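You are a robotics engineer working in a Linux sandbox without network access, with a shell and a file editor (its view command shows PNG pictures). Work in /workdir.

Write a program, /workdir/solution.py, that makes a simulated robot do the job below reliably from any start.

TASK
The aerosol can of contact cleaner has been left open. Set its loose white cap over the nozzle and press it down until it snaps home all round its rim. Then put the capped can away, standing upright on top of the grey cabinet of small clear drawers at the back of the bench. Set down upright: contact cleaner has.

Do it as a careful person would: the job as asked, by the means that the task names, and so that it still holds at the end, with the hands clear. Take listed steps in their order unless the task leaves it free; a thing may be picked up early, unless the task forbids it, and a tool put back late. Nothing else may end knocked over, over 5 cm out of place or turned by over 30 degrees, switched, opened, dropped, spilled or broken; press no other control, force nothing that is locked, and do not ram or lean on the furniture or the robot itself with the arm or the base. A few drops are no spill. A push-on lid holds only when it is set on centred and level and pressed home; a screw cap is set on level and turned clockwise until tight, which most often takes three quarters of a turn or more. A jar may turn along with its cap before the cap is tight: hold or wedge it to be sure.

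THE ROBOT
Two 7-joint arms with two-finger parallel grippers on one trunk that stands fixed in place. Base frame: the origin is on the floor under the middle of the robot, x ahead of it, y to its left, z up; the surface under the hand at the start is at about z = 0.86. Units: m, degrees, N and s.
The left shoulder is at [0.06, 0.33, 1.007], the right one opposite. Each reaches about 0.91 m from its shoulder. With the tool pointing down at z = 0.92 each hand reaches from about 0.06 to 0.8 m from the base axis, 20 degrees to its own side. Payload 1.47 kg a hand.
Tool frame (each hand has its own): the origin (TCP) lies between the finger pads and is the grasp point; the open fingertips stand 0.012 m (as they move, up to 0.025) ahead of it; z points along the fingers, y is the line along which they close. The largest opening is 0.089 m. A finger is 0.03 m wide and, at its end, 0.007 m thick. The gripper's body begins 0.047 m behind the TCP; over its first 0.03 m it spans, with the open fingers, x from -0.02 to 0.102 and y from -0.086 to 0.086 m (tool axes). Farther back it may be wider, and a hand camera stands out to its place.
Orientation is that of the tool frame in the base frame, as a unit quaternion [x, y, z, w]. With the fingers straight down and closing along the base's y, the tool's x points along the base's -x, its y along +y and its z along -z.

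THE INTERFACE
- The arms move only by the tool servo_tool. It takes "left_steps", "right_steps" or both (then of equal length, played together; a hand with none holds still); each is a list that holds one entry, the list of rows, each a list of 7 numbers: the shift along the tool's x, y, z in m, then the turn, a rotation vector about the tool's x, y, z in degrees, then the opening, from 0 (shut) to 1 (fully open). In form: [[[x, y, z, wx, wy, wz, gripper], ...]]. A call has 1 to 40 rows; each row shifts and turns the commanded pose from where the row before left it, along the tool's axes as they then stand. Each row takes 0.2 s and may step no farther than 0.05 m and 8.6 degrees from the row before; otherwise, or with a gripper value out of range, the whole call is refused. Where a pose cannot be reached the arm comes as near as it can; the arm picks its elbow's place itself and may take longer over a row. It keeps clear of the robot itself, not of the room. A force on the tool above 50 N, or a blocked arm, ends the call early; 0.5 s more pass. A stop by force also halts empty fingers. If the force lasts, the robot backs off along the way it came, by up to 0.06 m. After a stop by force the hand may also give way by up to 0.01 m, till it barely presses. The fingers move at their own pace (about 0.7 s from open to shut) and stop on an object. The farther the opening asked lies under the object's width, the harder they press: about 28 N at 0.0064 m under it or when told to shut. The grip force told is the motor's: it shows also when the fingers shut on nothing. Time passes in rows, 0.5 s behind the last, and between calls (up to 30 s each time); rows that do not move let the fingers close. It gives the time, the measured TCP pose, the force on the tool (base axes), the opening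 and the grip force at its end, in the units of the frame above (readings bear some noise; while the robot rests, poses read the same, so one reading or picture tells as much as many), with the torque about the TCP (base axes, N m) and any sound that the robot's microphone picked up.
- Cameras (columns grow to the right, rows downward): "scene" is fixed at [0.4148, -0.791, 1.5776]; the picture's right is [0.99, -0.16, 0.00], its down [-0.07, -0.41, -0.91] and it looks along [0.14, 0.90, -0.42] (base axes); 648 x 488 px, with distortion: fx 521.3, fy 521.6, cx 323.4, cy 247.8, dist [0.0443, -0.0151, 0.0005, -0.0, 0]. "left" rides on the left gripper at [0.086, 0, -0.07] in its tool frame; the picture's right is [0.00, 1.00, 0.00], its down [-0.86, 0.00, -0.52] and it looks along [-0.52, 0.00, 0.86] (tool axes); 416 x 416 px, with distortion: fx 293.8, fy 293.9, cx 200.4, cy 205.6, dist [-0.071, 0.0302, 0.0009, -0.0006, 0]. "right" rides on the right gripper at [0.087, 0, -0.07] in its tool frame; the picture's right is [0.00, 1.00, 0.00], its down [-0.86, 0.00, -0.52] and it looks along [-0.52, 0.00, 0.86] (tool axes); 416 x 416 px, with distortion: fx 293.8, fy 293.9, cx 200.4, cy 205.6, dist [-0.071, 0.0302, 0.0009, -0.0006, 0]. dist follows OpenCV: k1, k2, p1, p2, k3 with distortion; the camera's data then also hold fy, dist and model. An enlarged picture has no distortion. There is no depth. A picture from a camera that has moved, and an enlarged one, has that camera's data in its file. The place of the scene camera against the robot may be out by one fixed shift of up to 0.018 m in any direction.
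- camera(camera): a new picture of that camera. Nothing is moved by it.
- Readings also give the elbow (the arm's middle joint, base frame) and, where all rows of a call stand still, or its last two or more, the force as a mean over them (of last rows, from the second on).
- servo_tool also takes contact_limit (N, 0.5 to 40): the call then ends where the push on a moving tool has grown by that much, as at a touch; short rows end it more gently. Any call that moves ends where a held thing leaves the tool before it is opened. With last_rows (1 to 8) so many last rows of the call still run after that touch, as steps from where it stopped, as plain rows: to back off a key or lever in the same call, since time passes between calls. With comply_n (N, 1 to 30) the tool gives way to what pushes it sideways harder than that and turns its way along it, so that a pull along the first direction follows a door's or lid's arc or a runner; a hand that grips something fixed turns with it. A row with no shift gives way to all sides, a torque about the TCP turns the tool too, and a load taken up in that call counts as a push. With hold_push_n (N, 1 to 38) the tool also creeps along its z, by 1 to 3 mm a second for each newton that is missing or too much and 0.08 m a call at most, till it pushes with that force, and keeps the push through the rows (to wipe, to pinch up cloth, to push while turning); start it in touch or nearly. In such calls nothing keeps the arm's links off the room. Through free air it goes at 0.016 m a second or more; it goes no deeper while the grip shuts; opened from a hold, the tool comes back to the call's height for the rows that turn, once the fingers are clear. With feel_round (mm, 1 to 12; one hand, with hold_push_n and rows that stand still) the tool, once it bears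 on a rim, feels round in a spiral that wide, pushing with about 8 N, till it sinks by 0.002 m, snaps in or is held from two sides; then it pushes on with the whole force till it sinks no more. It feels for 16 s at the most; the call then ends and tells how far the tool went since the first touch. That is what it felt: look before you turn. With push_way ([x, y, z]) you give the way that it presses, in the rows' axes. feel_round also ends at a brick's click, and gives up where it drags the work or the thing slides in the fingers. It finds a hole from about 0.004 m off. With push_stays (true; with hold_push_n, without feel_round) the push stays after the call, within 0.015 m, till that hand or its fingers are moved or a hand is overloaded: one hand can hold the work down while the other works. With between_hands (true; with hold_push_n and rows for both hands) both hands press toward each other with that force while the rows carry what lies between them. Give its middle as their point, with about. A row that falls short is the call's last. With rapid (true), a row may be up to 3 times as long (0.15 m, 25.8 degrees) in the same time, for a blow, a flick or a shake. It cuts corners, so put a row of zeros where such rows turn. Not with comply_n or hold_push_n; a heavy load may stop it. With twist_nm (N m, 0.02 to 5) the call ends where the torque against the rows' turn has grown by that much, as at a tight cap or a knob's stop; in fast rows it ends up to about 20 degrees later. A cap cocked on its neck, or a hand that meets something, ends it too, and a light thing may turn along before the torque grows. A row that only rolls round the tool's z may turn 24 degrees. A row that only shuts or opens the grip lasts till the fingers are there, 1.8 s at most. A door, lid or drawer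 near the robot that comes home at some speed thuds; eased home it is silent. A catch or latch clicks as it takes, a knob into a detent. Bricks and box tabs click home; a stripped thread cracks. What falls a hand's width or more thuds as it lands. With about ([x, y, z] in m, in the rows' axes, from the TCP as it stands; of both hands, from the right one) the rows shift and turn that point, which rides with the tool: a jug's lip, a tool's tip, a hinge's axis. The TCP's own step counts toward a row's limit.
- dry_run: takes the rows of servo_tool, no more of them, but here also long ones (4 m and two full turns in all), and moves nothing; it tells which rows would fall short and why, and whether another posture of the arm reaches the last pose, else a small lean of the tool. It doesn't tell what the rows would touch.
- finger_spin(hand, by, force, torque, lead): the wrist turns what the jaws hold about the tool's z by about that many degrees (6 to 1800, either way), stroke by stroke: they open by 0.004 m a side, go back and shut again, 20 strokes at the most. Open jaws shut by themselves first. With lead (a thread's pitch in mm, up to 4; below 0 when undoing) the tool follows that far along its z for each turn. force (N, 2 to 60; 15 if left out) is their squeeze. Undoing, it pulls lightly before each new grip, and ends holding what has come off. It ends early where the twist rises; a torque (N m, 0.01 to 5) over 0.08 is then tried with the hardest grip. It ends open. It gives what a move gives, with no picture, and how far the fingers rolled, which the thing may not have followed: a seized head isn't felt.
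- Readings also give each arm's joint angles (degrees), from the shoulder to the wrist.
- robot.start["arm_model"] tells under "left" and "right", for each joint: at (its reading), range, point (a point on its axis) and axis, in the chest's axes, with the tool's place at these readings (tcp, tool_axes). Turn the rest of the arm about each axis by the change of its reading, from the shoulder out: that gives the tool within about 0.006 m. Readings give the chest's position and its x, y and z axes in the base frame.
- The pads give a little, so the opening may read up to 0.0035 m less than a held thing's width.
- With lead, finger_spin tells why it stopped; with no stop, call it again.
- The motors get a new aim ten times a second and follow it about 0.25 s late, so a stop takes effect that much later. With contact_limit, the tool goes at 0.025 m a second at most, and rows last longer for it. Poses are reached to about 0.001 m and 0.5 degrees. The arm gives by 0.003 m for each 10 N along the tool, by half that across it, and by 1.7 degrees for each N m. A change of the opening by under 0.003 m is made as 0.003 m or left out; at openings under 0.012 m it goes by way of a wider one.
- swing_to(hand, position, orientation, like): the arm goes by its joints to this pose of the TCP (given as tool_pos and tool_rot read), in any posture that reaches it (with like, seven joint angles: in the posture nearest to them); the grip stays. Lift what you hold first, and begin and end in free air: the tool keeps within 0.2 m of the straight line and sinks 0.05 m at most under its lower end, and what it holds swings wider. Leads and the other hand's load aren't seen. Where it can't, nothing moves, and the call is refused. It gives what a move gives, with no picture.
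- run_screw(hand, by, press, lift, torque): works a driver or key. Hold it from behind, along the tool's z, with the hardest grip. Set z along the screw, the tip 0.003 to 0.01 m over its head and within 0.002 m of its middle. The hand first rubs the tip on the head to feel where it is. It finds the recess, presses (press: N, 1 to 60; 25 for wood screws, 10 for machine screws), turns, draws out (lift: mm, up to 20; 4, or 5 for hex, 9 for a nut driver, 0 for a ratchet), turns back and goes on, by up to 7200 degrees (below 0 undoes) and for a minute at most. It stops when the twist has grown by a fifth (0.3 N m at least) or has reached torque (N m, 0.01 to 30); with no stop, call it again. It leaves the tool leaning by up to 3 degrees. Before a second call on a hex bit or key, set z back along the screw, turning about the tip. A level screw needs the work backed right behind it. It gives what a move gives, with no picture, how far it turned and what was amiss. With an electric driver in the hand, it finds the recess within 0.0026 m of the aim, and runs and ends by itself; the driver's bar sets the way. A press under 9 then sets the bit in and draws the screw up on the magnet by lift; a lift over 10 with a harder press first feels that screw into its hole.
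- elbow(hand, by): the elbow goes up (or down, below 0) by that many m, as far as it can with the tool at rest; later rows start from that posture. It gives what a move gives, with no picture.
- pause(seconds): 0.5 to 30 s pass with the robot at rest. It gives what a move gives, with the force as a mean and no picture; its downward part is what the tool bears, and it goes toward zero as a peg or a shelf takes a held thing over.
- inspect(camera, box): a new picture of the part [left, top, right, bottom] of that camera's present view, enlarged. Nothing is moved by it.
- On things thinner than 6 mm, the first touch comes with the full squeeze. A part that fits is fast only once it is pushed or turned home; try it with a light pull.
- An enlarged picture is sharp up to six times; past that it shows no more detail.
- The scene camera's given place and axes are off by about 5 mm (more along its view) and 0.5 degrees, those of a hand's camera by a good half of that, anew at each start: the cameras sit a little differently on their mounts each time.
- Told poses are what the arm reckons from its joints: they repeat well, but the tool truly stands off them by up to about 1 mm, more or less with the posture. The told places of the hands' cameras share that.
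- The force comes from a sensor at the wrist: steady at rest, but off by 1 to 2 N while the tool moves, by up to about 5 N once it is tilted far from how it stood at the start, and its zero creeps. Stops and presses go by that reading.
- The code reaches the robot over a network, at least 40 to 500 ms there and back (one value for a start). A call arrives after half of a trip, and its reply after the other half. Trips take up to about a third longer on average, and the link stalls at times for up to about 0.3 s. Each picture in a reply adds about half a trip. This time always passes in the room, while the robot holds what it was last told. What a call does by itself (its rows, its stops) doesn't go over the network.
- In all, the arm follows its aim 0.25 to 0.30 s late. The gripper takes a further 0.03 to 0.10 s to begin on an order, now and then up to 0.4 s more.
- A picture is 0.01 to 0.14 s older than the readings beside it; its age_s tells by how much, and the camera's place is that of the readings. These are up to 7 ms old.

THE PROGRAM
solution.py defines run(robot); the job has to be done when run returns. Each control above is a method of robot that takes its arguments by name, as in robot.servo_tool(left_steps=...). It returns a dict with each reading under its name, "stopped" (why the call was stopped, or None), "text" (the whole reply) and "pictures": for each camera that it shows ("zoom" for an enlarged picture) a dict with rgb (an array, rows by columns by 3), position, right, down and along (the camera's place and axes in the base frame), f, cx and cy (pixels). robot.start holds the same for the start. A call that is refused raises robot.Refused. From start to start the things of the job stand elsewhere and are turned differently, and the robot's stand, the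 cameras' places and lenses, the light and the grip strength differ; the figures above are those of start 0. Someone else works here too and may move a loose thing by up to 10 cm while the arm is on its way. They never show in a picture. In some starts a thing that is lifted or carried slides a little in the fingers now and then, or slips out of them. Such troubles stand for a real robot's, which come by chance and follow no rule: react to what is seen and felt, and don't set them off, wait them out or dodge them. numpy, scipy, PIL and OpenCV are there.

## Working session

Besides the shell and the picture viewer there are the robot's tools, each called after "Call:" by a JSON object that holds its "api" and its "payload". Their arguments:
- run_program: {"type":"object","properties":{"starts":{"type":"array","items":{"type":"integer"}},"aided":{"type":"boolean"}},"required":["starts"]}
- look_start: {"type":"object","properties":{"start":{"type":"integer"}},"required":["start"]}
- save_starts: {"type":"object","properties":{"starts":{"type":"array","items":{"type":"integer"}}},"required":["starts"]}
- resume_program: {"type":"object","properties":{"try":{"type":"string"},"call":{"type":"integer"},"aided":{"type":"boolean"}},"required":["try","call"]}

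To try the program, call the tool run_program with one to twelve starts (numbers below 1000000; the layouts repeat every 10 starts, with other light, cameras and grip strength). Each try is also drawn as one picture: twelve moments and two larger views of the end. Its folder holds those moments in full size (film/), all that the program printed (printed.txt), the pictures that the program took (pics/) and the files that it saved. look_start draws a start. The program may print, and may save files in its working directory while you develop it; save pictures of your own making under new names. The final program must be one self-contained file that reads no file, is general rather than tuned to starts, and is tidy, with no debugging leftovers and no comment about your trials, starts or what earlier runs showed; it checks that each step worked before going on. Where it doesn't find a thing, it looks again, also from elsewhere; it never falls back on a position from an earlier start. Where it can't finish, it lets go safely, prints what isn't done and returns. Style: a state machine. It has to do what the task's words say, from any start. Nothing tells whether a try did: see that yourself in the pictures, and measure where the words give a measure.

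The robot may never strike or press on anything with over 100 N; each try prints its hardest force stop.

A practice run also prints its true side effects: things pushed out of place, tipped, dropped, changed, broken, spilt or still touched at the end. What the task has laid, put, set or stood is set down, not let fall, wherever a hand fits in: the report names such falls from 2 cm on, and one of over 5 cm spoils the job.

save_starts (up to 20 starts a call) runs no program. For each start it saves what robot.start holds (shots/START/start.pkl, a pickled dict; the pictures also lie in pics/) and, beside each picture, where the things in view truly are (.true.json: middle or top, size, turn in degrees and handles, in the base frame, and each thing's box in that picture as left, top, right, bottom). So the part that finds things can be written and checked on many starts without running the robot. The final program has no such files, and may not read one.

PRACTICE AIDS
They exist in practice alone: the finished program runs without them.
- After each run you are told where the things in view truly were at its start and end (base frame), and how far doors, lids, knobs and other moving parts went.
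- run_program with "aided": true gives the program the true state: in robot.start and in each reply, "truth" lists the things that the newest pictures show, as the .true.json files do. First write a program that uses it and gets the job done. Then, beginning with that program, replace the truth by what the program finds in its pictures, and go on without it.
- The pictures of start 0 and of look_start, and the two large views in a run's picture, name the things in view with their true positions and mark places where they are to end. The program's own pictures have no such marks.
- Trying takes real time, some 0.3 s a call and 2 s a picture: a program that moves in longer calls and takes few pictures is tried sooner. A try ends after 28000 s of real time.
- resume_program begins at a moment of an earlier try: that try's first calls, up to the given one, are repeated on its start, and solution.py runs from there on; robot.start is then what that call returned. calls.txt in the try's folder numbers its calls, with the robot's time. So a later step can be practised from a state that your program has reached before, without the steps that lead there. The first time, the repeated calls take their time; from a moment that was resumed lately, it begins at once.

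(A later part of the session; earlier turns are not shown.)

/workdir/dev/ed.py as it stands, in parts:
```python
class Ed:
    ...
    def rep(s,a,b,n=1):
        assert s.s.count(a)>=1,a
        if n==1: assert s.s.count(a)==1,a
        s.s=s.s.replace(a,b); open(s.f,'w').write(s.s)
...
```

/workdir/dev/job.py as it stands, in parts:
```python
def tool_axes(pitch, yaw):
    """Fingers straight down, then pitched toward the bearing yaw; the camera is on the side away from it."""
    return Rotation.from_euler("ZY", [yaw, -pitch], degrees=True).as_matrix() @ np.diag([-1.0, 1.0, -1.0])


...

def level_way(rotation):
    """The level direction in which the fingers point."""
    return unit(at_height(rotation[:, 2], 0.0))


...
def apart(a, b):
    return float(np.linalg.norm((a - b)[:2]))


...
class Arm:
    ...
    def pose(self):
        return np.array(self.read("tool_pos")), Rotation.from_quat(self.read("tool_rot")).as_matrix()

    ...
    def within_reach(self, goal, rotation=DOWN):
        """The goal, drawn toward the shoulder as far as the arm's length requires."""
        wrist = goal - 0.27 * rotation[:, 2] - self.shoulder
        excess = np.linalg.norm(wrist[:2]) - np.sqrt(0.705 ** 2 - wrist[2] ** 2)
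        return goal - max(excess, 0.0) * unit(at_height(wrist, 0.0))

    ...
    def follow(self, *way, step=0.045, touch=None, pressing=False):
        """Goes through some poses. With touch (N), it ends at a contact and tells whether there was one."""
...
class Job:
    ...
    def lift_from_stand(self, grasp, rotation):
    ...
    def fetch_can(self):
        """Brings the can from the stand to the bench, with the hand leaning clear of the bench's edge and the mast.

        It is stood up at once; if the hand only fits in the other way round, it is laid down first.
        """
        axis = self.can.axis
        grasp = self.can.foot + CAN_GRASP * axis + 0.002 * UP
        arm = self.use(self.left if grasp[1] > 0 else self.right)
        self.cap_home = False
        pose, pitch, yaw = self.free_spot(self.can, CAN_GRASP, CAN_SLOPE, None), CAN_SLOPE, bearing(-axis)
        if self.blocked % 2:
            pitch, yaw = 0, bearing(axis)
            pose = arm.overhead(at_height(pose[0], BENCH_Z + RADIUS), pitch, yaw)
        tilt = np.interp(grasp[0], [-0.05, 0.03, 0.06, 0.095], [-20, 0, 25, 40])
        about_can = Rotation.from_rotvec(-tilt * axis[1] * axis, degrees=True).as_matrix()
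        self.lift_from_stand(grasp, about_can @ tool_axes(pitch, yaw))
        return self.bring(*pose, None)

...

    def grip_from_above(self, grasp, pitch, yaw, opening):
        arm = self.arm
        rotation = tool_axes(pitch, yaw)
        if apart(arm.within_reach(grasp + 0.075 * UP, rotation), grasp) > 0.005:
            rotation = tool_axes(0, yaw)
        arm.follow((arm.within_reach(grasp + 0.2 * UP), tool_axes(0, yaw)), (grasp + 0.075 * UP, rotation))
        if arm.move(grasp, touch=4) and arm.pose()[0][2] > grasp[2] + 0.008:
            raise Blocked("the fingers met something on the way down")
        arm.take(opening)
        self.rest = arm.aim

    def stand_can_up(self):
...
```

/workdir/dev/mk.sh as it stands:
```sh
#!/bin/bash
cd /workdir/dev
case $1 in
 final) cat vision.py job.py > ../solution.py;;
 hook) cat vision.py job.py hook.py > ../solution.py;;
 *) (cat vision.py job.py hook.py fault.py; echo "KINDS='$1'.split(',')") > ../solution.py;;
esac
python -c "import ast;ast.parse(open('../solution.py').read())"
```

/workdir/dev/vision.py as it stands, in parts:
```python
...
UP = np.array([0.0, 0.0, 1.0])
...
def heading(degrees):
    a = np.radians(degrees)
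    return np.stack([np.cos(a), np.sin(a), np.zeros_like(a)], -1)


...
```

View /workdir/runs/034_start50/film.png

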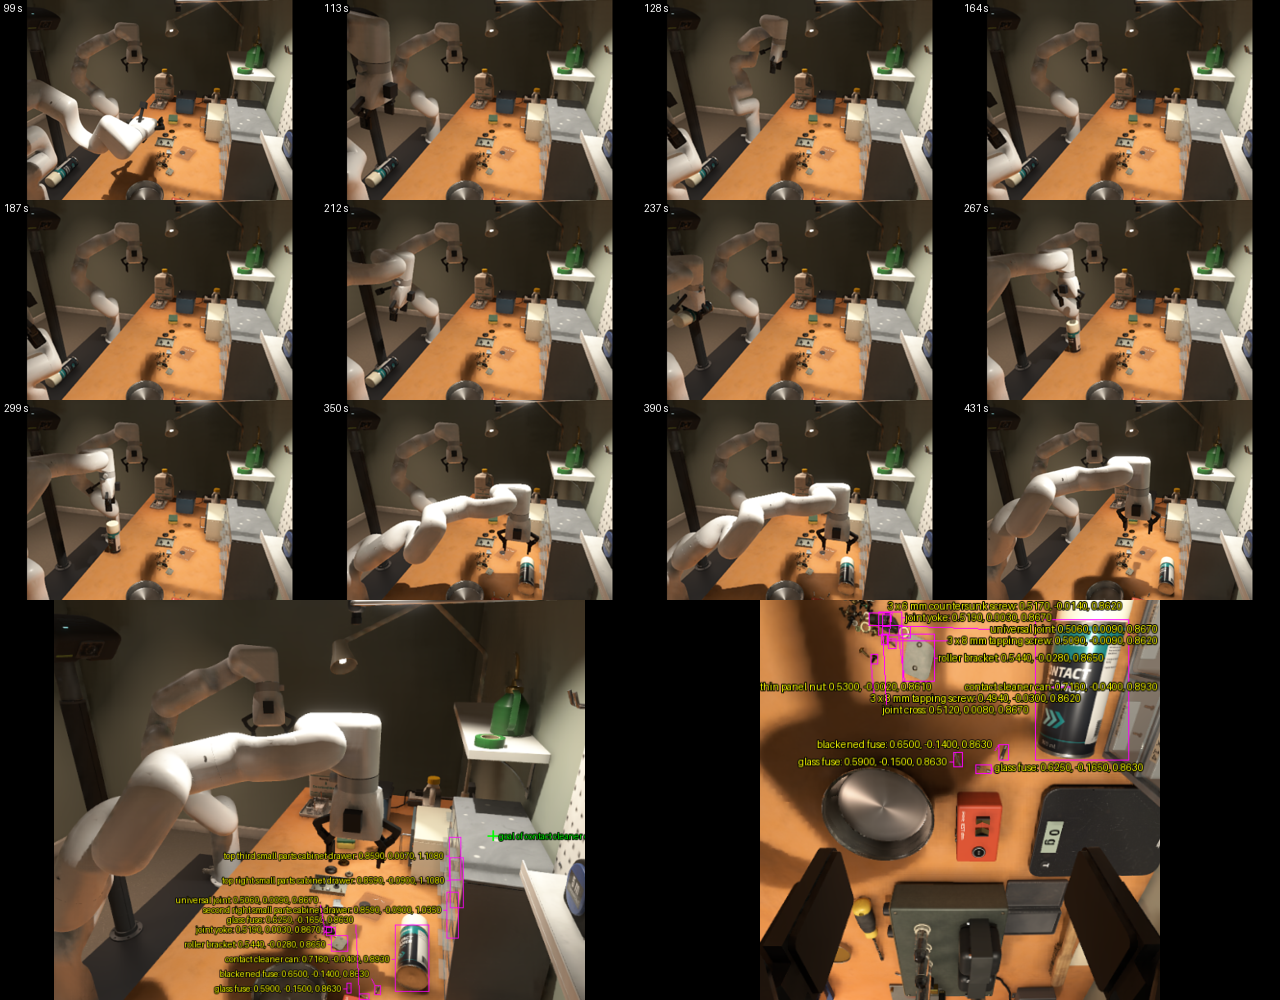

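```bash
cd /workdir; cat runs/034_start50/printed.txt | head -50; ls runs/034_start50; cat runs/034_start50/log.txt | cut -c1-260 | head -90; cat dev/hook.py
```

```text
stand_can_up stand_can_up: the arm fell short of a pose
stand_can_up stand_can_up: the arm fell short of a pose
stand_can_up stand_can_up: the arm fell short of a pose
stand_can_up stand_can_up: the arm fell short of a pose
stand_can_up stand_can_up: the arm fell short of a pose
Not done: the cap is not known to be home on the can.
Not done: the can is not seen standing on the cabinet.
calls.txt
film
film.png
log.txt
p01_survey.pkl
p02_survey.pkl
p03_stand-can-up.pkl
p04_stand-can-up.pkl
p05_survey.pkl
p06_survey.pkl
p07_stand-can-up.pkl
p08_stand-can-up.pkl
p09_survey.pkl
p10_survey.pkl
p11_stand-can-up.pkl
p12_stand-can-up.pkl
p13_survey.pkl
p14_survey.pkl
p15_stand-can-up.pkl
p16_stand-can-up.pkl
p17_survey.pkl
p18_survey.pkl
p19_stand-can-up.pkl
p20_stand-can-up.pkl
pics
printed.txt
solution.py
== survey l
 334s swing l [0.2201 0.3999 1.2398] F=[-0.3, -0.1, -0.5] w=0.0888 g=0.1 q=[-30 -43  -6 106  12 120  83] 
 337s swing r [ 0.2894 -0.0805  1.3101] F=[0.0, -0.2, 0.6] w=0.0888 g=0.1 q=[  24    2   20   53    6  132 -143] 
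 pic1 ('con', [0.716, -0.04, 0.893], 90)
 pic2 ('con', [0.716, -0.04, 0.893], 90)
  see body 2 [ 0.7111 -0.087   0.86  ] [0. 0. 1.] [0.42, 0.41, 0.39, 0.32] 0.5s
  see open 2 [ 0.4597 -0.4062  0.86  ] [0. 0. 1.] [0.34, 0.33, 0.3, 0.29] 1.1s
  see capped 2 [ 0.426  -0.2313  0.86  ] [0. 0. 1.] [0.3, 0.28, 0.26, 0.24] 0.8s
  see open 2 [0.6978 0.0083 0.893 ] [ 0.12 -0.99  0.  ] [0.46, 0.42, 0.34] 0.4s
  see capped 2 [ 0.7104 -0.1211  0.8925] [0.02 1.   0.  ] [0.53, 0.53, 0.43] 0.3s
== stand_can_up r
  free_spot [ 0.34  -0.13   0.955]
 344s swing r [ 0.5866 -0.0912  1.1397] F=[0.2, 0.0, 0.1] w=0.0888 g=0.0 q=[ 21  28   6  50  -2 102 -63] 
 pic3 ('con', [0.716, -0.04, 0.893], 90)
 346s servo r [ 0.5499 -0.1071  1.1003] F=[0.1, 0.0, 0.5] w=0.0888 g=0.0 q=[ 20  13   6  79  -1  88 -64] 
 pic4 ('con', [0.716, -0.04, 0.893], 90)
  see capped 2 [ 0.7194 -0.1181  0.8926] [-0.  1.  0.] [0.58, 0.52, 0.33] 0.3s
 349s servo r [ 0.6637 -0.0496  1.0321] F=[-0.1, -0.1, 1.0] w=0.0888 g=0.1 q=[ 24  56   4  22  -3 102 -64] 
!! stand_can_up: the arm fell short of a pose
== stand_back r
 350s servo r [ 0.6637 -0.0495  1.0313] F=[-0.2, 0.0, 0.3] w=0.0888 g=0.0 q=[ 24  56   4  22  -3 102 -64] 
 351s servo r [ 0.6627 -0.0498  1.0338] F=[0.1, 0.0, 0.6] w=0.0888 g=0.0 q=[ 24  56   4  21  -3 103 -64] 
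 354s servo r [ 0.5845 -0.0859  1.1402] F=[-0.1, 0.2, 0.5] w=0.0888 g=0.0 q=[ 25  27   0  51   0 101 -65] 
== survey r
 356s swing r [ 0.2905 -0.0796  1.3095] F=[0.3, 0.2, 0.0] w=0.0888 g=0.0 q=[  26    2   18   52    5  132 -143] 
 pic5 ('lid', [0.716, 0.032, 0.893], 90) ('con', [0.716, -0.04, 0.893], 90)
 pic6 ('lid', [0.716, 0.032, 0.893], 90) ('con', [0.716, -0.04, 0.893], 90)
  see body 2 [ 0.7109 -0.0873  0.86  ] [0. 0. 1.] [0.42, 0.42, 0.39, 0.32] 0.5s
  see open 2 [ 0.4483 -0.24    0.86  ] [0. 0. 1.] [0.34, 0.32, 0.29, 0.29] 1.0s
  see capped 2 [ 0.426  -0.2313  0.86  ] [0. 0. 1.] [0.3, 0.29, 0.26, 0.26] 0.8s
  see open 2 [0.6966 0.008  0.893 ] [ 0.14 -0.99  0.  ] [0.43, 0.41, 0.4] 0.4s
  see capped 2 [ 0.7126 -0.1244  0.8936] [-0.01  1.    0.  ] [0.56, 0.51, 0.46] 0.3s
== stand_can_up r
  free_spot [ 0.34  -0.13   0.955]
 363s swing r [ 0.5873 -0.0929  1.1409] F=[0.0, 0.0, 0.2] w=0.0888 g=0.1 q=[ 22  28   3  50  -1 102 -66] 
 pic7 ('lid', [0.716, 0.032, 0.893], 90) ('con', [0.716, -0.04, 0.893], 90)
 366s servo r [ 0.5516 -0.1088  1.1002] F=[0.0, 0.0, 0.7] w=0.0888 g=0.1 q=[ 21  13   4  79  -1  88 -66] 
 pic8 ('lid', [0.716, 0.032, 0.893], 90) ('con', [0.716, -0.04, 0.893], 90)
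  see capped 2 [ 0.719  -0.1182  0.8935] [-0.  1.  0.] [0.6, 0.52, 0.37] 0.3s
 368s servo r [ 0.6606 -0.0496  1.0393] F=[-0.2, 0.1, 1.0] w=0.0888 g=0.1 q=[ 24  54   2  24  -2 102 -65] 
!! stand_can_up: the arm fell short of a pose
== stand_back r
 370s servo r [ 0.6609 -0.0494  1.0368] F=[-0.1, -0.3, 0.4] w=0.0888 g=0.0 q=[ 24  54   2  24  -2 102 -65] 
 371s servo r [ 0.6599 -0.0501  1.0395] F=[0.0, 0.0, 0.3] w=0.0888 g=0.0 q=[ 24  54   2  24  -2 102 -65] 
 373s servo r [ 0.5837 -0.0851  1.1381] F=[-0.1, -0.1, 0.5] w=0.0888 g=0.0 q=[ 24  27   1  52  -1 101 -65] 
== survey r
 376s swing r [ 0.2898 -0.0794  1.3093] F=[-0.2, -0.2, 0.4] w=0.0888 g=0.2 q=[  26    1   19   53    5  132 -142] 
 pic9 ('lid', [0.716, 0.032, 0.893], 90) ('con', [0.716, -0.04, 0.893], 90)
 pic10 ('lid', [0.716, 0.032, 0.893], 90) ('con', [0.716, -0.04, 0.893], 90)
  see body 2 [ 0.7107 -0.0876  0.86  ] [0. 0. 1.] [0.42, 0.39, 0.39, 0.31] 0.5s
  see open 2 [ 0.4589 -0.4055  0.86  ] [0. 0. 1.] [0.34, 0.33, 0.3, 0.29] 1.1s
  see capped 2 [ 0.4262 -0.2317  0.86  ] [0. 0. 1.] [0.29, 0.27, 0.25, 0.24] 0.8s
  see open 2 [0.6987 0.0083 0.893 ] [ 0.12 -0.99  0.  ] [0.46, 0.41, 0.34] 0.4s
  see capped 2 [ 0.7125 -0.1242  0.8937] [-0.01  1.    0.  ] [0.56, 0.5, 0.42] 0.3s
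== stand_can_up r
  free_spot [ 0.34  -0.13   0.955]
 382s swing r [ 0.5875 -0.0926  1.1394] F=[-0.1, 0.1, 0.8] w=0.0888 g=0.1 q=[ 22  27   4  51  -2 101 -65] 
 pic11 ('lid', [0.716, 0.032, 0.893], 90) ('con', [0.716, -0.04, 0.893], 90)
 385s servo r [ 0.5512 -0.1086  1.0997] F=[0.1, -0.2, 0.3] w=0.0888 g=0.0 q=[ 21  13   4  79  -1  88 -66] 
 pic12 ('lid', [0.716, 0.032, 0.893], 90) ('con', [0.716, -0.04, 0.893], 90)
  see capped 2 [ 0.7187 -0.1181  0.8937] [-0.01  1.    0.  ] [0.6, 0.52, 0.37] 0.3s
 388s servo r [ 0.6604 -0.0505  1.0368] F=[0.2, 0.1, 0.0] w=0.0888 g=0.1 q=[ 24  51   3  29  -3 100 -65] 
!! stand_can_up: the arm fell short of a pose
== stand_back r
 390s servo r [ 0.6608 -0.0506  1.0359] F=[0.2, -0.1, 0.1] w=0.0888 g=0.1 q=[ 24  50   4  31  -3  99 -65] 
 391s servo r [ 0.6599 -0.0502  1.04  ] F=[-0.1, -0.1, 0.5] w=0.0888 g=0.0 q=[ 24  53   2  25  -2 102 -65] 
 393s servo r [ 0.5849 -0.0854  1.1376] F=[0.0, -0.5, -0.6] w=0.0888 g=0.1 q=[ 23  27   3  52  -1 101 -65] 
== survey r
 395s swing r [ 0.2896 -0.0808  1.3107] F=[0.1, -0.4, 0.5] w=0.0888 g=0.1 q=[  24    2   20   52    5  133 -142] 
 pic13 ('lid', [0.716, 0.032, 0.893], 90) ('con', [0.716, -0.04, 0.893], 90)
 pic14 ('lid', [0.716, 0.032, 0.893], 90) ('con', [0.716, -0.04, 0.893], 90)
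  see body 2 [ 0.7109 -0.0873  0.86  ] [0. 0. 1.] [0.42, 0.42, 0.38, 0.32] 0.5s
  see open 2 [ 0.4601 -0.4071  0.86  ] [0. 0. 1.] [0.34, 0.33, 0.32, 0.3] 1.1s
  see capped 2 [ 0.4263 -0.2319  0.86  ] [0. 0. 1.] [0.29, 0.27, 0.27, 0.25] 0.9s
  see open 2 [0.6975 0.0078 0.8932] [ 0.13 -0.99  0.  ] [0.45, 0.41, 0.34] 0.3s
  see capped 2 [ 0.7111 -0.124   0.8934] [0.02 1.   0.  ] [0.54, 0.52, 0.45] 0.3s
== stand_can_up r
  free_spot [ 0.34  -0.13   0.955]
 402s swing r [ 0.5879 -0.0927  1.1399] F=[-0.2, 0.0, 0.2] w=0.0888 g=0.0 q=[ 21  28   5  50  -2 102 -64] 
 pic15 ('lid', [0.716, 0.032, 0.893], 90) ('con', [0.716, -0.04, 0.893], 90)
 404s servo r [ 0.551  -0.109   1.0994] F=[0.2, 0.1, 0.5] w=0.0888 g=0.1 q=[ 20  13   6  79  -1  88 -64] 
 pic16 ('lid', [0.716, 0.032, 0.893], 90) ('con', [0.716, -0.04, 0.893], 90)
  see capped 2 [ 0.719  -0.1223  0.8935] [-0.01  1.    0.  ] [0.6, 0.53, 0.34] 0.3s
 406s servo r [ 0.6643 -0.0517  1.0319] F=[0.1, 0.1, 0.4] w=0.0888 g=0.1 q=[ 24  58   5  18  -5 104 -65] 
!! stand_can_up: the arm fell short of a pose
== stand_back r
 408s servo r [ 0.6643 -0.052   1.0317] F=[0.0, 0.0, 0.3] w=0.0888 g=0.0 q=[ 24  58   5  18  -5 104 -65] 
 409s servo r [ 0.6632 -0.0521  1.0352] F=[-0.1, 0.0, 0.3] w=0.0888 g=0.0 q=[ 24  55   6  22  -5 102 -65] 
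 411s servo r [ 0.5854 -0.0874  1.1385] F=[-0.2, -0.1, 0.3] w=0.0888 g=0.0 q=[ 25  28   0  51   0 101 -66] 
== survey r

# ---------------- practice hook
import builtins, pickle, time as _time
np.set_printoptions(precision=4,suppress=True,linewidth=200)
def LOG(*a):
    with open('log.txt','a') as f: builtins.print(*a,file=f)
def print(*a):
    LOG('!!',*a); builtins.print(str(a[0])[:160])
TRUTH={}; NP=[0]; STATE=['']
def _wrap_call(old):
    def call(self,control,**k):
        rep=old(self,control,**k)
        for t in (rep.get('truth') or []): TRUTH[t['name']]=t
        if control=='camera':
            self.readings['hand']=self.hand
            NP[0]+=1
            pickle.dump({'pic':rep['pictures'][k['camera']],'cam':k['camera'],'state':{a:b for a,b in self.readings.items() if a not in('pictures','arm_model','truth')},'truth':dict(TRUTH),'mount':dict(self.mounts)},open(f'p{NP[0]:02d}_{STATE[0]}.pkl','wb'))
            LOG(f' pic{NP[0]}',*[(n[:3],TRUTH[n]['centre'],TRUTH[n]['tilt']) for n in('lid','contact cleaner can') if n in TRUTH])
        elif control=='dry_run': LOG(' dry',rep['text'][:200])
        else:
            LOG(f" {rep['time']:.0f}s {control[:5]} {self.hand[0]} {self.pose()[0]} F={self.read('ft_force')} w={self.read('width')} g={self.read('grip_force')} q={np.round(self.read('joint angles')).astype(int)}",'STOP' if rep['stopped'] else '',*[l for l in rep['text'].splitlines() if l.startswith('heard')])
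        return rep
    return call
Arm.call=_wrap_call(Arm.call)
NAMES={CAN_BODY:'body',CAP:'cap',OPEN_CAN:'open',CAPPED_CAN:'capped',CABINET:'cab'}
def _wrap_search(old):
    def search(views,shape,*a,**k):
        t=_time.time(); r=old(views,shape,*a,**k); LOG('  see',NAMES.get(shape),len(views),r[0].foot,r[0].axis.round(2),[round(float(s.score),2) for s in r],f'{_time.time()-t:.1f}s'); return r
    return search
search=_wrap_search(search)
def _wrap_state(n):
    old=getattr(Job,n)
    def f(self,*a,**k):
        if n not in('look_over','cap_bears_can','free_spot','hang_of_can'): STATE[0]=n.replace('_','-'); LOG('==',n,self.arm.hand[0]); builtins.print(n,end=' ') if n not in NOMINAL else None
        r=old(self,*a,**k)
        if n=='look_over': LOG('  over',r[0].foot,round(r[0].score,2))
        if n=='cap_bears_can': LOG('  '+n,r); builtins.print('bears',r)
        if n=='hang_of_can': LOG('  hang',round(r,3))
        if n=='free_spot': LOG('  '+n,r[0])
        return r
    f.__name__=n; setattr(Job,n,f)
NOMINAL='survey find_cabinet take_cap seat_cap press_cap take_can carry_can check_result stand_back put_back'.split()
_mouth=mouth_evidence
def mouth_evidence(*a):
    r=_mouth(*a); LOG('  mouth',round(r,2)); return r
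for n in 'fetch_can bring_high survey search_stand fetch_cap lift_crooked_cap visit_cabinet move_can lay_cap_down stand_cap_up free_spot find_cabinet take_cap seat_cap press_cap take_can carry_can check_result put_back stand_back stand_can_up turn_cap move_cap look_over hang_of_can cap_bears_can'.split():
    if hasattr(Job,n): _wrap_state(n)
```

```bash
cd /workdir; ls runs | tail -30; echo; sed -n 1,400p runs/031_start50/calls.txt | cut -c1-110 | awk 'NR<5 || (NR>55 && NR<175)'
```

```text
023_start1887
023_start2998
023_start3110
023_start4109
023_start4221
023_start5332
023_start6443
023_start7554
023_start8665
023_start9776
024_start50
024_start54
024_start57
025_start52
026_start50
027_start201
028_start201
029_start50
029_start57
029_start61
029_start62
029_start63
029_start64
029_start66
029_start69
030_start66
031_start50
032_start64
033_start63
034_start50

1 5.2 s swing_to
2 6.6 s swing_to
3 6.9 s camera
4 7.4 s camera
56 103.7 s swing_to
57 104.0 s camera
58 104.4 s camera
59 108.0 s swing_to
60 108.4 s camera
61 108.8 s camera
62 113.0 s swing_to
63 113.3 s camera
64 113.8 s camera
65 122.0 s swing_to
66 127.8 s swing_to
67 128.1 s camera
68 128.5 s camera
69 132.4 s swing_to
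70 132.7 s camera
71 133.2 s camera
72 141.2 s swing_to
73 146.2 s swing_to
74 146.5 s camera
75 148.3 s swing_to
76 148.6 s camera
77 154.9 s swing_to
78 158.1 s swing_to
79 158.4 s dry_run
80 159.8 s servo_tool
81 160.8 s servo_tool
82 164.0 s swing_to
83 169.4 s swing_to
84 169.7 s camera
85 170.1 s camera
86 173.9 s swing_to
87 174.2 s camera
88 174.6 s camera
89 178.7 s swing_to
90 178.9 s camera
91 179.4 s camera
92 187.5 s swing_to
93 193.2 s swing_to
94 193.5 s camera
95 193.9 s camera
96 197.8 s swing_to
97 198.1 s camera
98 198.5 s camera
99 206.7 s swing_to
100 211.7 s swing_to
101 212.0 s camera
102 213.8 s swing_to
103 214.0 s camera
104 222.2 s swing_to
105 222.5 s dry_run
106 224.7 s servo_tool
107 231.5 s servo_tool
108 233.3 s servo_tool
109 235.3 s servo_tool
110 235.6 s dry_run
111 237.4 s servo_tool
112 242.8 s swing_to
113 243.1 s dry_run
114 246.1 s servo_tool
115 247.5 s servo_tool
116 252.9 s servo_tool
117 254.8 s servo_tool
118 256.6 s servo_tool
119 258.4 s servo_tool
120 261.1 s swing_to
121 261.4 s camera
122 261.8 s camera
123 267.8 s swing_to
124 268.1 s camera
125 271.6 s swing_to
126 271.9 s camera
127 274.8 s servo_tool
128 276.0 s servo_tool
129 278.1 s servo_tool
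130 280.9 s servo_tool
131 282.3 s servo_tool
132 284.1 s servo_tool
133 286.1 s servo_tool
134 290.0 s servo_tool
135 291.8 s servo_tool
136 293.4 s servo_tool
137 294.8 s pause
138 296.4 s servo_tool
139 298.0 s servo_tool
140 299.4 s servo_tool
141 301.2 s swing_to
142 301.5 s camera
143 303.3 s swing_to
144 303.6 s camera
145 307.3 s swing_to
146 307.6 s camera
147 308.0 s camera
148 313.5 s swing_to
149 313.8 s dry_run
150 314.0 s camera
151 316.1 s servo_tool
152 316.4 s camera
153 322.6 s servo_tool
154 324.5 s servo_tool
155 324.7 s dry_run
156 325.0 s dry_run
157 328.4 s servo_tool
158 330.4 s servo_tool
159 331.5 s servo_tool
160 334.3 s swing_to
161 334.6 s camera
162 335.0 s camera
163 338.8 s swing_to
164 339.1 s camera
165 339.5 s camera
166 344.4 s swing_to
167 344.7 s camera
168 345.1 s camera
169 354.2 s swing_to
170 359.9 s swing_to
171 360.2 s camera
172 360.6 s camera
173 364.9 s swing_to
174 365.2 s camera
```

```bash
cd /workdir; grep -v "  see\| pic\|dry" runs/031_start50/log.txt | cut -c1-170 | head -150; cat runs/031_start50/printed.txt
```

```text
== survey l
 101s swing l [0.2201 0.3996 1.2398] F=[-0.4, 0.3, -0.4] w=0.0888 g=0.0 q=[-30 -43  -7 106  12 120  83] 
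 104s swing r [ 0.29   -0.0803  1.3105] F=[0.2, 0.0, 0.1] w=0.0888 g=0.0 q=[  19    2   26   52    5  133 -142] 
 108s swing r [ 0.4495 -0.08    1.2203] F=[-0.2, -0.3, 0.5] w=0.0888 g=0.0 q=[  24   12    9   59    1  114 -147] 
 113s swing r [ 0.2596 -0.3303  1.2707] F=[0.2, -0.3, 0.1] w=0.0888 g=0.1 q=[  29  -30  -15   88   -6  130 -166] 
 122s swing r [ 0.2204 -0.3997  1.24  ] F=[-0.1, 0.2, 0.1] w=0.0888 g=0.1 q=[-30 -43  -6 106  12 120  83] 
 128s swing l [0.2599 0.3101 1.2695] F=[-0.5, 0.4, -0.3] w=0.0888 g=0.0 q=[  36  -30  -16   89   -5  130 -160] 
 132s swing l [0.42   0.2196 1.2196] F=[-0.3, 0.5, -0.1] w=0.0888 g=0.2 q=[  22  -12   -4   87   -1  105 -162] 
== search_stand l
 141s swing l [0.2195 0.3999 1.2398] F=[-0.4, -0.1, -0.4] w=0.0888 g=0.1 q=[-30 -43  -6 106  12 120  83] 
 146s swing r [ 0.1298 -0.0796  1.1504] F=[0.3, -0.1, 0.1] w=0.0888 g=0.1 q=[  71  -33   -6  116   10  105 -122] 
 148s swing r [0.1295 0.0506 1.1199] F=[0.1, -0.3, 0.3] w=0.0888 g=0.0 q=[  75  -10   -2  102   12   97 -127] 
== fetch_can r
 155s swing r [ 0.2201 -0.3999  1.2398] F=[0.1, 0.2, 0.1] w=0.0888 g=0.0 q=[-31 -43  -6 106  12 120  83] 
  free_spot [0.22  0.11  0.955]
 158s swing l [ 0.1296 -0.0776  1.1402] F=[-0.2, 0.2, -0.2] w=0.0888 g=0.1 q=[ 77 -11   2 100   0  91 -13] 
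!! fetch_can: that part of the stand is out of reach
== stand_back l
 160s servo l [ 0.1298 -0.0771  1.1397] F=[-0.1, 0.2, -0.1] w=0.0888 g=0.1 q=[ 77 -11   2 100   0  91 -13] 
 161s servo l [ 0.1298 -0.0771  1.1397] F=[0.0, 0.1, -0.3] w=0.0888 g=0.0 q=[ 77 -11   2 100   0  91 -13] 
== survey l
 164s swing l [0.2193 0.4001 1.2399] F=[-0.1, 0.1, -0.4] w=0.0888 g=0.1 q=[-30 -43  -7 106  12 120  83] 
 169s swing r [ 0.2902 -0.0792  1.3099] F=[0.3, 0.2, -0.2] w=0.0888 g=0.1 q=[  28    2   16   52    5  133 -142] 
 174s swing r [ 0.4499 -0.08    1.2201] F=[0.1, 0.1, 0.3] w=0.0888 g=0.1 q=[  22   12   12   58    0  114 -146] 
 179s swing r [ 0.2595 -0.3305  1.2699] F=[0.1, -0.2, 0.3] w=0.0888 g=0.1 q=[  29  -30  -14   89   -6  130 -166] 
 188s swing r [ 0.2199 -0.3995  1.2401] F=[-0.2, 0.2, 0.1] w=0.0888 g=0.1 q=[-30 -43  -6 106  12 120  83] 
 193s swing l [0.2603 0.3108 1.2696] F=[-0.4, 0.4, -0.1] w=0.0888 g=0.0 q=[  36  -30  -16   88   -5  130 -160] 
 198s swing l [0.4201 0.2199 1.2196] F=[-0.2, 0.3, 0.0] w=0.0888 g=0.1 q=[  22  -12   -4   87   -1  105 -162] 
== search_stand l
 207s swing l [0.2201 0.3999 1.2398] F=[-0.2, -0.2, -0.5] w=0.0888 g=0.0 q=[-30 -43  -6 106  12 120  83] 
 212s swing r [ 0.13   -0.08    1.1496] F=[0.2, -0.2, 0.0] w=0.0888 g=0.1 q=[  70  -33   -5  116   10  105 -122] 
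 214s swing r [0.1295 0.05   1.1199] F=[-0.2, -0.2, 0.8] w=0.0888 g=0.0 q=[  73  -10   -1  102   12   97 -127] 
== fetch_can r
  free_spot [0.22  0.05  0.955]
 222s swing r [ 0.1299 -0.0766  1.1403] F=[0.1, 0.1, 0.3] w=0.0888 g=0.1 q=[ 68 -39   4 122   2  97 164] 
 225s servo r [ 0.0014 -0.0929  0.9167] F=[-0.2, 0.1, -0.1] w=0.0888 g=0.1 q=[ 76 -55  12 168  32  66 163] 
 232s servo r [-0.047  -0.0761  0.7759] F=[-0.1, 0.3, 0.1] w=0.0888 g=0.0 q=[ 92 -15  22 171  67  22 145] 
 233s servo r [-0.047  -0.0763  0.7761] F=[0.0, -1.0, 3.7] w=0.0653 g=27.9 q=[ 92 -15  22 171  67  22 145] 
 235s servo r [ 0.002  -0.0929  0.9168] F=[-0.1, 0.3, -1.9] w=0.0653 g=27.7 q=[ 75 -54  12 168  32  66 163] 
== bring_high r
 237s servo r [ 0.0011 -0.0924  1.1396] F=[0.2, 0.3, -1.9] w=0.0653 g=27.2 q=[ 57 -52  12 129  30 102 165] 
 243s swing r [0.2195 0.05   1.1596] F=[-0.3, -0.2, -1.5] w=0.0653 g=27.8 q=[ 66 -10   1  96   0  94 -56] 
 246s servo r [0.2197 0.0504 1.16  ] F=[-0.5, 1.3, -3.1] w=0.0653 g=27.8 q=[  74  -29  -35  140   75   73 -114] 
== put_back r
 248s servo r [0.22   0.05   1.0598] F=[-0.1, 1.4, -2.7] w=0.0653 g=27.6 q=[  75  -18  -40  146   79   78 -131] 
 253s servo r [0.2201 0.0498 0.9581] F=[-0.5, 1.1, -2.5] w=0.0653 g=27.5 q=[  74    3  -43  147   86   89 -149] STOP
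== stand_back r
 255s servo r [0.2202 0.0499 0.9584] F=[-0.2, 1.4, -1.2] w=0.0888 g=0.0 q=[  74    3  -43  147   86   89 -149] 
 257s servo r [ 0.2753 -0.0339  0.9588] F=[0.0, 1.7, -1.0] w=0.0888 g=0.1 q=[  62    8  -50  142   72  102 -151] 
 258s servo r [ 0.2755 -0.0339  1.141 ] F=[-0.1, 1.6, -1.1] w=0.0888 g=0.1 q=[  62  -25  -43  137   65   91 -117] 
== survey r
 261s swing r [ 0.2898 -0.0804  1.3103] F=[0.1, 0.2, 0.1] w=0.0888 g=0.1 q=[  41    1    2   52    6  132 -143] 
== press_cap r
 268s swing r [0.2111 0.0608 1.1399] F=[-0.1, -0.2, 0.3] w=0.0888 g=0.1 q=[ 66 -10   2  99   0  91 -20] 
 272s swing r [0.2149 0.0643 1.1399] F=[0.0, 0.0, 0.4] w=0.0888 g=0.1 q=[  71   -9   -2   98    0   91 -130] 
  over [0.2128 0.0608 0.86  ] 0.69
 275s servo r [0.2147 0.0642 1.1397] F=[0.0, 0.0, 0.4] w=0.0 g=20.5 q=[  71   -9   -2   98    0   91 -130] 
 276s servo r [0.2123 0.0608 1.0804] F=[0.1, 0.0, 0.9] w=0.0 g=20.7 q=[  75  -11   -6  110   -1   81 -129] 
 278s servo r [0.2126 0.0613 1.0601] F=[-0.1, -0.4, 1.2] w=0.0 g=21.8 q=[  75  -11   -5  114   -1   78 -129] STOP
 281s servo r [0.213  0.062  1.0598] F=[-1.5, -4.1, 22.1] w=0.0 g=22.1 q=[  74  -12   -5  114   -1   77 -129] 
 282s servo r [0.2132 0.062  1.0597] F=[-1.6, -5.0, 28.2] w=0.0 g=22.1 q=[  74  -12   -5  115   -1   77 -129] 
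 284s servo r [0.2129 0.0598 1.0906] F=[-0.1, -0.1, 0.2] w=0.0 g=21.1 q=[  74  -11   -5  109   -1   83 -129] 
 286s servo r [0.2129 0.0599 1.0907] F=[-0.1, 0.0, -0.2] w=0.0888 g=0.0 q=[  74  -11   -5  109   -1   83 -129] 
 290s servo r [0.2134 0.0602 1.0183] F=[0.0, -0.2, 0.7] w=0.0888 g=0.1 q=[  73  -11   -4  120   -1   71 -130] 
 292s servo r [0.2132 0.0603 1.0189] F=[-0.2, 0.4, 1.3] w=0.0653 g=15.8 q=[  73  -11   -4  120   -1   71 -130] 
 293s servo r [0.2131 0.0599 1.0242] F=[0.0, -0.2, -1.5] w=0.0653 g=15.9 q=[  73  -11   -4  120   -1   72 -130] 
 295s pause r [0.2132 0.0599 1.0246] F=[0.3, -0.3, -1.4] w=0.0653 g=15.7 q=[  73  -11   -4  120   -1   72 -130] 
 296s servo r [0.213  0.0597 1.0191] F=[-0.1, 0.0, -1.4] w=0.0653 g=16.0 q=[  73  -11   -4  120   -1   71 -130] STOP
 298s servo r [0.213  0.0599 1.0192] F=[0.2, 0.0, 0.4] w=0.0888 g=0.1 q=[  73  -11   -4  120   -1   71 -130] 
  cap_bears_can True
 299s servo r [0.2132 0.0601 1.1393] F=[0.1, -0.1, -0.2] w=0.0888 g=0.1 q=[  72  -10   -3   99    0   91 -130] 
== find_cabinet r
 301s swing r [ 0.45   -0.0206  1.3101] F=[-0.1, 0.1, 0.4] w=0.0888 g=0.1 q=[  43   -6    7   78  -26   84 -133] 
 303s swing r [ 0.4204 -0.1602  1.3198] F=[0.0, 0.0, 0.6] w=0.0888 g=0.0 q=[  50  -31   -9  101  -24   77 -151] 
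== survey r
 307s swing r [ 0.2903 -0.0795  1.3101] F=[0.4, -0.3, 0.1] w=0.0888 g=0.0 q=[  36    2    7   52    6  132 -143] 
== take_can r
 314s swing r [ 0.2352 -0.0587  1.1998] F=[-0.3, 1.5, -0.8] w=0.0888 g=0.0 q=[  11  -53   -2  154   83   90 -101] 
 316s servo r [ 0.2353 -0.0586  0.9954] F=[-0.5, 1.6, -0.7] w=0.0888 g=0.0 q=[  12  -32   -4  171   84   86 -139] 
 323s servo r [0.2131 0.0589 0.9561] F=[-0.3, 1.5, -1.1] w=0.0888 g=0.0 q=[  28  -14   14  164  116   73 -152] 
 324s servo r [0.213  0.0586 0.956 ] F=[-0.6, 1.6, -1.1] w=0.0653 g=27.6 q=[  28  -14   14  164  116   73 -152] 
== carry_can r
 328s servo r [ 0.5067 -0.08    1.2186] F=[-0.8, 1.2, -0.5] w=0.0 g=19.8 q=[  11  -23    1  131   98   52 -109] STOP heard: thud
!! carry_can: the held thing slipped out of the fingers
== stand_back r
 330s servo r [ 0.5068 -0.0801  1.2185] F=[-0.6, 1.2, -0.6] w=0.0888 g=0.0 q=[  11  -23    1  131   98   52 -109]  heard: thud
 332s servo r [ 0.5068 -0.0801  1.2185] F=[-0.4, 1.2, -0.4] w=0.0888 g=0.0 q=[  11  -23    1  131   98   52 -109] 
== survey r
 334s swing r [ 0.2903 -0.0801  1.3098] F=[0.2, -0.2, 0.2] w=0.0888 g=0.1 q=[  27    1   17   53    6  132 -143] 
 339s swing r [ 0.4494 -0.0802  1.2204] F=[-0.1, 0.1, 0.7] w=0.0888 g=0.1 q=[  21   12   13   59    0  114 -146] 
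 344s swing r [ 0.2608 -0.3291  1.2699] F=[0.1, 0.2, 0.2] w=0.0888 g=0.1 q=[  30  -30  -15   88   -6  130 -166] 
 354s swing r [ 0.2202 -0.3996  1.2403] F=[-0.3, 0.2, 0.2] w=0.0888 g=0.1 q=[-30 -43  -6 106  12 120  83] 
 360s swing l [0.2606 0.3097 1.2702] F=[0.0, 0.5, -0.1] w=0.0888 g=0.2 q=[  37  -30  -16   88   -5  130 -160] 
 365s swing l [0.4201 0.2199 1.2194] F=[-0.5, 0.3, -0.1] w=0.0888 g=0.2 q=[  23  -12   -5   88   -1  105 -162] 
== search_stand l
 374s swing l [0.2196 0.3998 1.2398] F=[-0.2, 0.1, -0.4] w=0.0888 g=0.0 q=[-30 -43  -6 106  12 120  83] 
 379s swing r [ 0.1302 -0.0796  1.1494] F=[0.3, 0.0, 0.3] w=0.0888 g=0.0 q=[  71  -32   -6  116   10  105 -122] 
 381s swing r [0.1294 0.0506 1.1203] F=[0.2, -0.1, 0.4] w=0.0888 g=0.0 q=[  75  -10   -2  102   11   97 -127] 
== fetch_can r
  free_spot [ 0.22  -0.1    0.955]
 389s swing r [ 0.1303 -0.1741  1.1402] F=[0.1, 0.1, 0.4] w=0.0888 g=0.1 q=[ 50 -56   6 129   6 107 144] 
!! fetch_can: that part of the stand is out of reach
== stand_back r
 391s servo r [ 0.1303 -0.1739  1.1403] F=[-0.1, 0.0, 0.2] w=0.0888 g=0.0 q=[ 50 -56   6 129   6 107 144] 
 392s servo r [ 0.1303 -0.1739  1.1403] F=[0.0, -0.1, 0.3] w=0.0888 g=0.1 q=[ 50 -56   6 129   6 107 144] 
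== survey r
 398s swing r [ 0.2902 -0.0797  1.3098] F=[0.0, -0.2, 0.4] w=0.0888 g=0.1 q=[  35    2    9   52    6  132 -143] 
 404s swing r [ 0.4493 -0.0795  1.2203] F=[0.3, -0.3, 0.3] w=0.0888 g=0.1 q=[  28   11    4   60    2  114 -147] 
 409s swing r [ 0.2611 -0.3293  1.27  ] F=[0.1, -0.1, 0.3] w=0.0888 g=0.1 q=[  29  -30  -14   88   -6  130 -166] 
 419s swing r [ 0.2199 -0.3994  1.24  ] F=[-0.1, -0.1, -0.1] w=0.0888 g=0.0 q=[-30 -43  -6 106  12 120  83] 
 425s swing l [0.2604 0.31   1.2702] F=[-0.4, 0.8, -0.2] w=0.0888 g=0.0 q=[  36  -30  -16   89   -5  130 -160] 
 430s swing l [0.4199 0.2198 1.2195] F=[-0.3, 0.0, -0.1] w=0.0888 g=0.1 q=[  23  -12   -5   87   -1  105 -162] 
== search_stand l
 438s swing l [0.2202 0.3997 1.2403] F=[-0.2, -0.1, -0.6] w=0.0888 g=0.0 q=[-30 -43  -6 106  12 120  83] 
 443s swing r [ 0.1296 -0.0799  1.1499] F=[0.1, -0.1, 0.1] w=0.0888 g=0.1 q=[  71  -33   -5  116   10  105 -122] 
 445s swing r [0.1293 0.0505 1.1201] F=[0.7, 0.0, 0.0] w=0.0888 g=0.0 q=[  74  -10   -2  102   12   97 -127] 
== fetch_can r
 452s swing r [ 0.22   -0.4001  1.2401] F=[-0.1, 0.0, 0.2] w=0.0888 g=0.1 q=[-30 -43  -7 106  12 120  83] 
  free_spot [ 0.22  -0.16   0.955]
 456s swing l [ 0.129  -0.1749  1.1401] F=[-0.3, 0.5, -0.5] w=0.0888 g=0.2 q=[78  9  5 78 -1 93 -6] 
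!! fetch_can: that part of the stand is out of reach
== stand_back l
 457s servo l [ 0.1299 -0.1739  1.14  ] F=[-0.3, 0.0, -0.3] w=0.0888 g=0.1 q=[77  8  5 78 -1 93 -7] 
 458s servo l [ 0.1299 -0.1739  1.14  ] F=[-0.4, 0.4, -0.2] w=0.0888 g=0.1 q=[77  8  5 78 -1 93 -7] 
== survey l
 461s swing l [0.2192 0.4003 1.2394] F=[-0.2, 0.3, -0.7] w=0.0888 g=0.2 q=[-30 -43  -7 106  12 120  83] 
 467s swing r [ 0.2897 -0.0802  1.3098] F=[0.2, -0.5, 0.1] w=0.0888 g=0.1 q=[  28    1   16   53    6  132 -143] 
 471s swing r [ 0.4502 -0.0797  1.2197] F=[0.1, -0.2, 0.1] w=0.0888 g=0.0 q=[  22   12   12   59    1  114 -146] 
 477s swing r [ 0.2607 -0.3293  1.2703] F=[0.1, -0.3, -0.1] w=0.0888 g=0.2 q=[  29  -30  -15   88   -6  130 -166] 
 487s swing r [ 0.2201 -0.4005  1.2406] F=[-0.1, 0.0, 0.1] w=0.0888 g=0.0 q=[-30 -43  -6 106  12 120  83] 
 492s swing l [0.2599 0.3097 1.27  ] F=[-0.4, 0.5, -0.1] w=0.0888 g=0.1 q=[  37  -30  -16   88   -5  130 -159] 
 497s swing l [0.4202 0.2199 1.2198] F=[-0.3, 0.6, -0.3] w=0.0888 g=0.1 q=[  23  -12   -5   87   -1  105 -162] 
== search_stand l
 506s swing l [0.2198 0.4    1.2396] F=[-0.3, 0.0, -0.9] w=0.0888 g=0.1 q=[-30 -43  -6 106  12 120  83] 
 511s swing r [ 0.1299 -0.0802  1.1498] F=[0.3, -0.7, -0.1] w=0.0888 g=0.1 q=[  71  -33   -5  116   10  105 -122] 
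 513s swing r [0.13   0.0506 1.1203] F=[0.3, -0.5, 0.5] w=0.0888 g=0.1 q=[  74  -10   -2  102   12   97 -127] 
== fetch_can r
  free_spot [ 0.22  -0.1    0.955]
 522s swing r [ 0.13   -0.1736  1.1403] F=[0.0, -0.1, 0.3] w=0.0888 g=0.0 q=[ 50 -56   6 129   5 107 144] 
!! fetch_can: that part of the stand is out of reach
== stand_back r
 523s servo r [ 0.1301 -0.1737  1.1403] F=[0.0, 0.0, 0.3] w=0.0888 g=0.1 q=[ 50 -56   6 129   5 107 144] 
 524s servo r [ 0.1301 -0.1737  1.1403] F=[-0.1, 0.1, 0.3] w=0.0888 g=0.1 q=[ 50 -56   6 129   5 107 144] 
== survey r
 531s swing r [ 0.29   -0.0796  1.3097] F=[0.0, -0.4, 0.1] w=0.0888 g=0.1 q=[  34    2    9   53    6  132 -143] 
 536s swing r [ 0.4505 -0.0805  1.2197] F=[0.9, -0.1, -0.3] w=0.0888 g=0.0 q=[  28   12    5   58    2  114 -147] 
 540s swing r [ 0.2597 -0.3304  1.2696] F=[0.0, -0.5, 0.2] w=0.0888 g=0.0 q=[  29  -30  -14   89   -6  130 -166] 
 550s swing r [ 0.2203 -0.4     1.2403] F=[0.3, -0.2, -0.3] w=0.0888 g=0.2 q=[-30 -43  -6 106  12 120  83] 
 555s swing l [0.2598 0.31   1.2697] F=[-0.5, 0.7, -0.2] w=0.0888 g=0.1 q=[  36  -30  -16   89   -5  130 -160] 
 560s swing l [0.4204 0.2202 1.2196] F=[-0.5, 0.1, 0.2] w=0.0888 g=0.0 q=[  22  -12   -4   87   -1  105 -162] 
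search_stand fetch_can fetch_can: that part of the stand is out of reach
search_stand fetch_can bring_high bears True
carry_can: the held thing slipped out of the fingers
search_stand fetch_can fetch_can: that part of the stand is out of reach
search_stand fetch_can fetch_can: that part of the stand is out of reach
search_stand fetch_can fetch_can: that part of the stand is out of reach
search_stand fetch_can fetch_can: that part of the stand is out of reach
Not done: the cap is not known to be home on the can.
Not done: the can is not seen standing on the cabinet.
```

```bash
cd /workdir/dev; cp job.py job_v6.py; cat ed.py; python - <<'E'
import sys; sys.path.insert(0,'.')
from ed import Ed
e=Ed('job.py')
e.rep('''    def grip_from_above(self, grasp, pitch, yaw, opening):
        arm = self.arm
        rotation = tool_axes(pitch, yaw)
        if apart(arm.within_reach(grasp + 0.075 * UP, rotation), grasp) > 0.005:
            rotation = tool_axes(0, yaw)
        arm.follow((arm.within_reach(grasp + 0.2 * UP), tool_axes(0, yaw)), (grasp + 0.075 * UP, rotation))
''','''    def grip_from_above(self, grasp, pitch, yaw, opening):
        """Where the arm is too short, the hand does without the pitch, or leans sideways about the thing."""
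        arm = self.arm

        def shortfall(pose):
            return max(apart(arm.within_reach(*pose), pose[0]), 0.005)

        tilts = [about(heading(yaw), tilt) for tilt in (0, 15, -15, 30, -30)]
        poses = [(grasp + 0.075 * tilt @ UP, tilt @ tool_axes(p, yaw)) for tilt in tilts for p in (pitch, 0)]
        arm.follow((arm.within_reach(grasp + 0.2 * UP), tool_axes(0, yaw)), min(poses, key=shortfall))
''')
e.rep('''        about_can = Rotation.from_rotvec(-tilt * axis[1] * axis, degrees=True).as_matrix()
        self.lift_from_stand(grasp, about_can @ tool_axes(pitch, yaw))
''','''        self.lift_from_stand(grasp, about(axis, -tilt * axis[1]) @ tool_axes(pitch, yaw))
''')
e.rep('''def level_way(rotation):''','''def about(axis, degrees):
    return Rotation.from_rotvec(degrees * axis, degrees=True).as_matrix()


def level_way(rotation):''')
E
git diff --no-index --stat job_v6.py job.py | tail -1; grep -n "about\b" vision.py | head; ./mk.sh hook; sed -n 160,166p ../runs/034_start50/calls.txt; cat fault.py | head -60
```

```text
class Ed:
    def __init__(s,f): s.f=f; s.s=open(f).read()
    def rep(s,a,b,n=1):
        assert s.s.count(a)>=1,a
        if n==1: assert s.s.count(a)==1,a
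        s.s=s.s.replace(a,b); open(s.f,'w').write(s.s)
    def between(s,a,b,new):
        i=s.s.index(a); j=s.s.index(b,i); s.s=s.s[:i]+new+s.s[j:]; open(s.f,'w').write(s.s)
160 334.4 s swing_to
161 337.4 s swing_to
162 337.7 s camera
163 338.1 s camera
164 344.0 s swing_to
165 344.3 s camera
166 345.9 s servo_tool

# ---------------- staged troubles, for practice
import os, random, re
OFF=0.004
def next_kind(rnd):
    m=re.search(r'start(\d+)',os.getcwd())
    return KINDS[int(m.group(1))%len(KINDS)] if m else rnd.choice(KINDS)
def _fault_run(robot):
    rnd=random.Random(int(robot.start['pictures']['scene']['rgb'].astype(int).sum())); kind=next_kind(rnd); done=[]
    builtins.print('FAULT',kind,os.getcwd()[-12:]); LOG('!! FAULT',kind)
    job=Job(robot); arm=job.right
    def let_go():
        robot.servo_tool(right_steps=[[[0,0,0,0,0,0,1.0]]*2+[[0,0,0,0,0,0,arm.opening]]*5])
    old={n:getattr(job,n) for n in('seat_cap','carry_can','take_cap','take_can','press_cap')}
    def seat_cap():
        if kind.startswith('cap') and not done:
            done.append(1); p=arm.aim[0]; yaw=arm.yaw_at(p,rnd.uniform(40,300)); arm.move(at_height(p,1.12))
            if kind=='capnear':
                d=heading(rnd.uniform(-100,-30)); goal=job.can.foot+d*rnd.uniform(0.07,0.10)
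                arm.swing(*arm.overhead(at_height(goal,1.14),22,bearing(-d))); arm.move(at_height(goal,0.905)); arm.grip(1.0); arm.shift(-0.2*arm.aim[1][:,2])
                raise Setback('staged')
            elif kind=='capside':
                yaw=arm.yaw_at(p,rnd.uniform(100,170)); arm.swing(*arm.overhead(at_height(p,1.14),0,yaw)); arm.move(at_height(p,1.0),tool_axes(-70,yaw)); let_go()
            elif kind=='capfar':
                goal=np.array([rnd.uniform(.2,.3),rnd.uniform(.25,.35),1.0]); yaw=-90
                job.left.swing(*job.left.overhead((0.1,0.6,1.25),0,0)); arm.swing(*arm.overhead(at_height(goal,1.14),rnd.choice([50,60]),70)); arm.move(at_height(goal,rnd.uniform(.93,1.0))); let_go(); arm.grip(1.0); arm.move(at_height(goal,1.2)); arm.swing(*arm.overhead(*BENCH_LOOKOUTS[0])); job.left.park(); raise Setback('staged')
            elif kind=='capstand':
                goal=np.array([rnd.uniform(.04,.08),rnd.uniform(-.14,.1),rnd.uniform(.80,.86)]); arm.swing(*arm.overhead(at_height(goal,1.14),0,0)); arm.move(goal,tool_axes(rnd.choice([0,35,45]),rnd.uniform(-15,15))); let_go()
            elif kind=='capover':
                arm.move(at_height(job.can.foot+heading(rnd.uniform(0,360))*rnd.uniform(0.008,0.018),1.085)); let_go()
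            else:
                f=rnd.random(); arm.move(at_height(p*f+(1-f)*job.can.foot,1.085)); let_go()
        if kind=='movecan' and not done:
            done.append(1); job.can=job.can._replace(foot=job.can.foot+heading(rnd.uniform(0,360))*rnd.uniform(0.04,0.1))
        return old['seat_cap']()
    def carry_can():
        if kind.startswith('can') and not done:
            done.append(1); place,R=job.berth(); a=arm.raised(1.075); b=place+0.155*UP-0.17*level_way(R)
            if kind=='canlow': arm.move(at_height(a[0],rnd.uniform(0.98,1.075)))
            else:
                f=rnd.random(); arm.follow(a,(a[0]+f*(b-a[0]),a[1])); LOG('!! drop at',arm.aim[0])
            let_go()
        return old['carry_can']()
    def take_can():
        global CAN_GRASP
        if kind=='slide' and not done:
            done.append(1); d=rnd.uniform(0.02,0.075); LOG('!! slide',d); CAN_GRASP+=d
            try: return old['take_can']()
            finally: CAN_GRASP-=d; job.rest=(job.rest[0]-d*UP,job.rest[1])
        return old['take_can']()
    def take_cap():
        if kind=='movecap' and not done:
            done.append(1); job.cap=job.cap._replace(foot=job.cap.foot+heading(rnd.uniform(0,360))*rnd.uniform(0.04,0.1))
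        return old['take_cap']()
    for f in(seat_cap,carry_can,take_can,take_cap): setattr(job,f.__name__,f)
    job.run()
run=_fault_runbash: git: command not found
```

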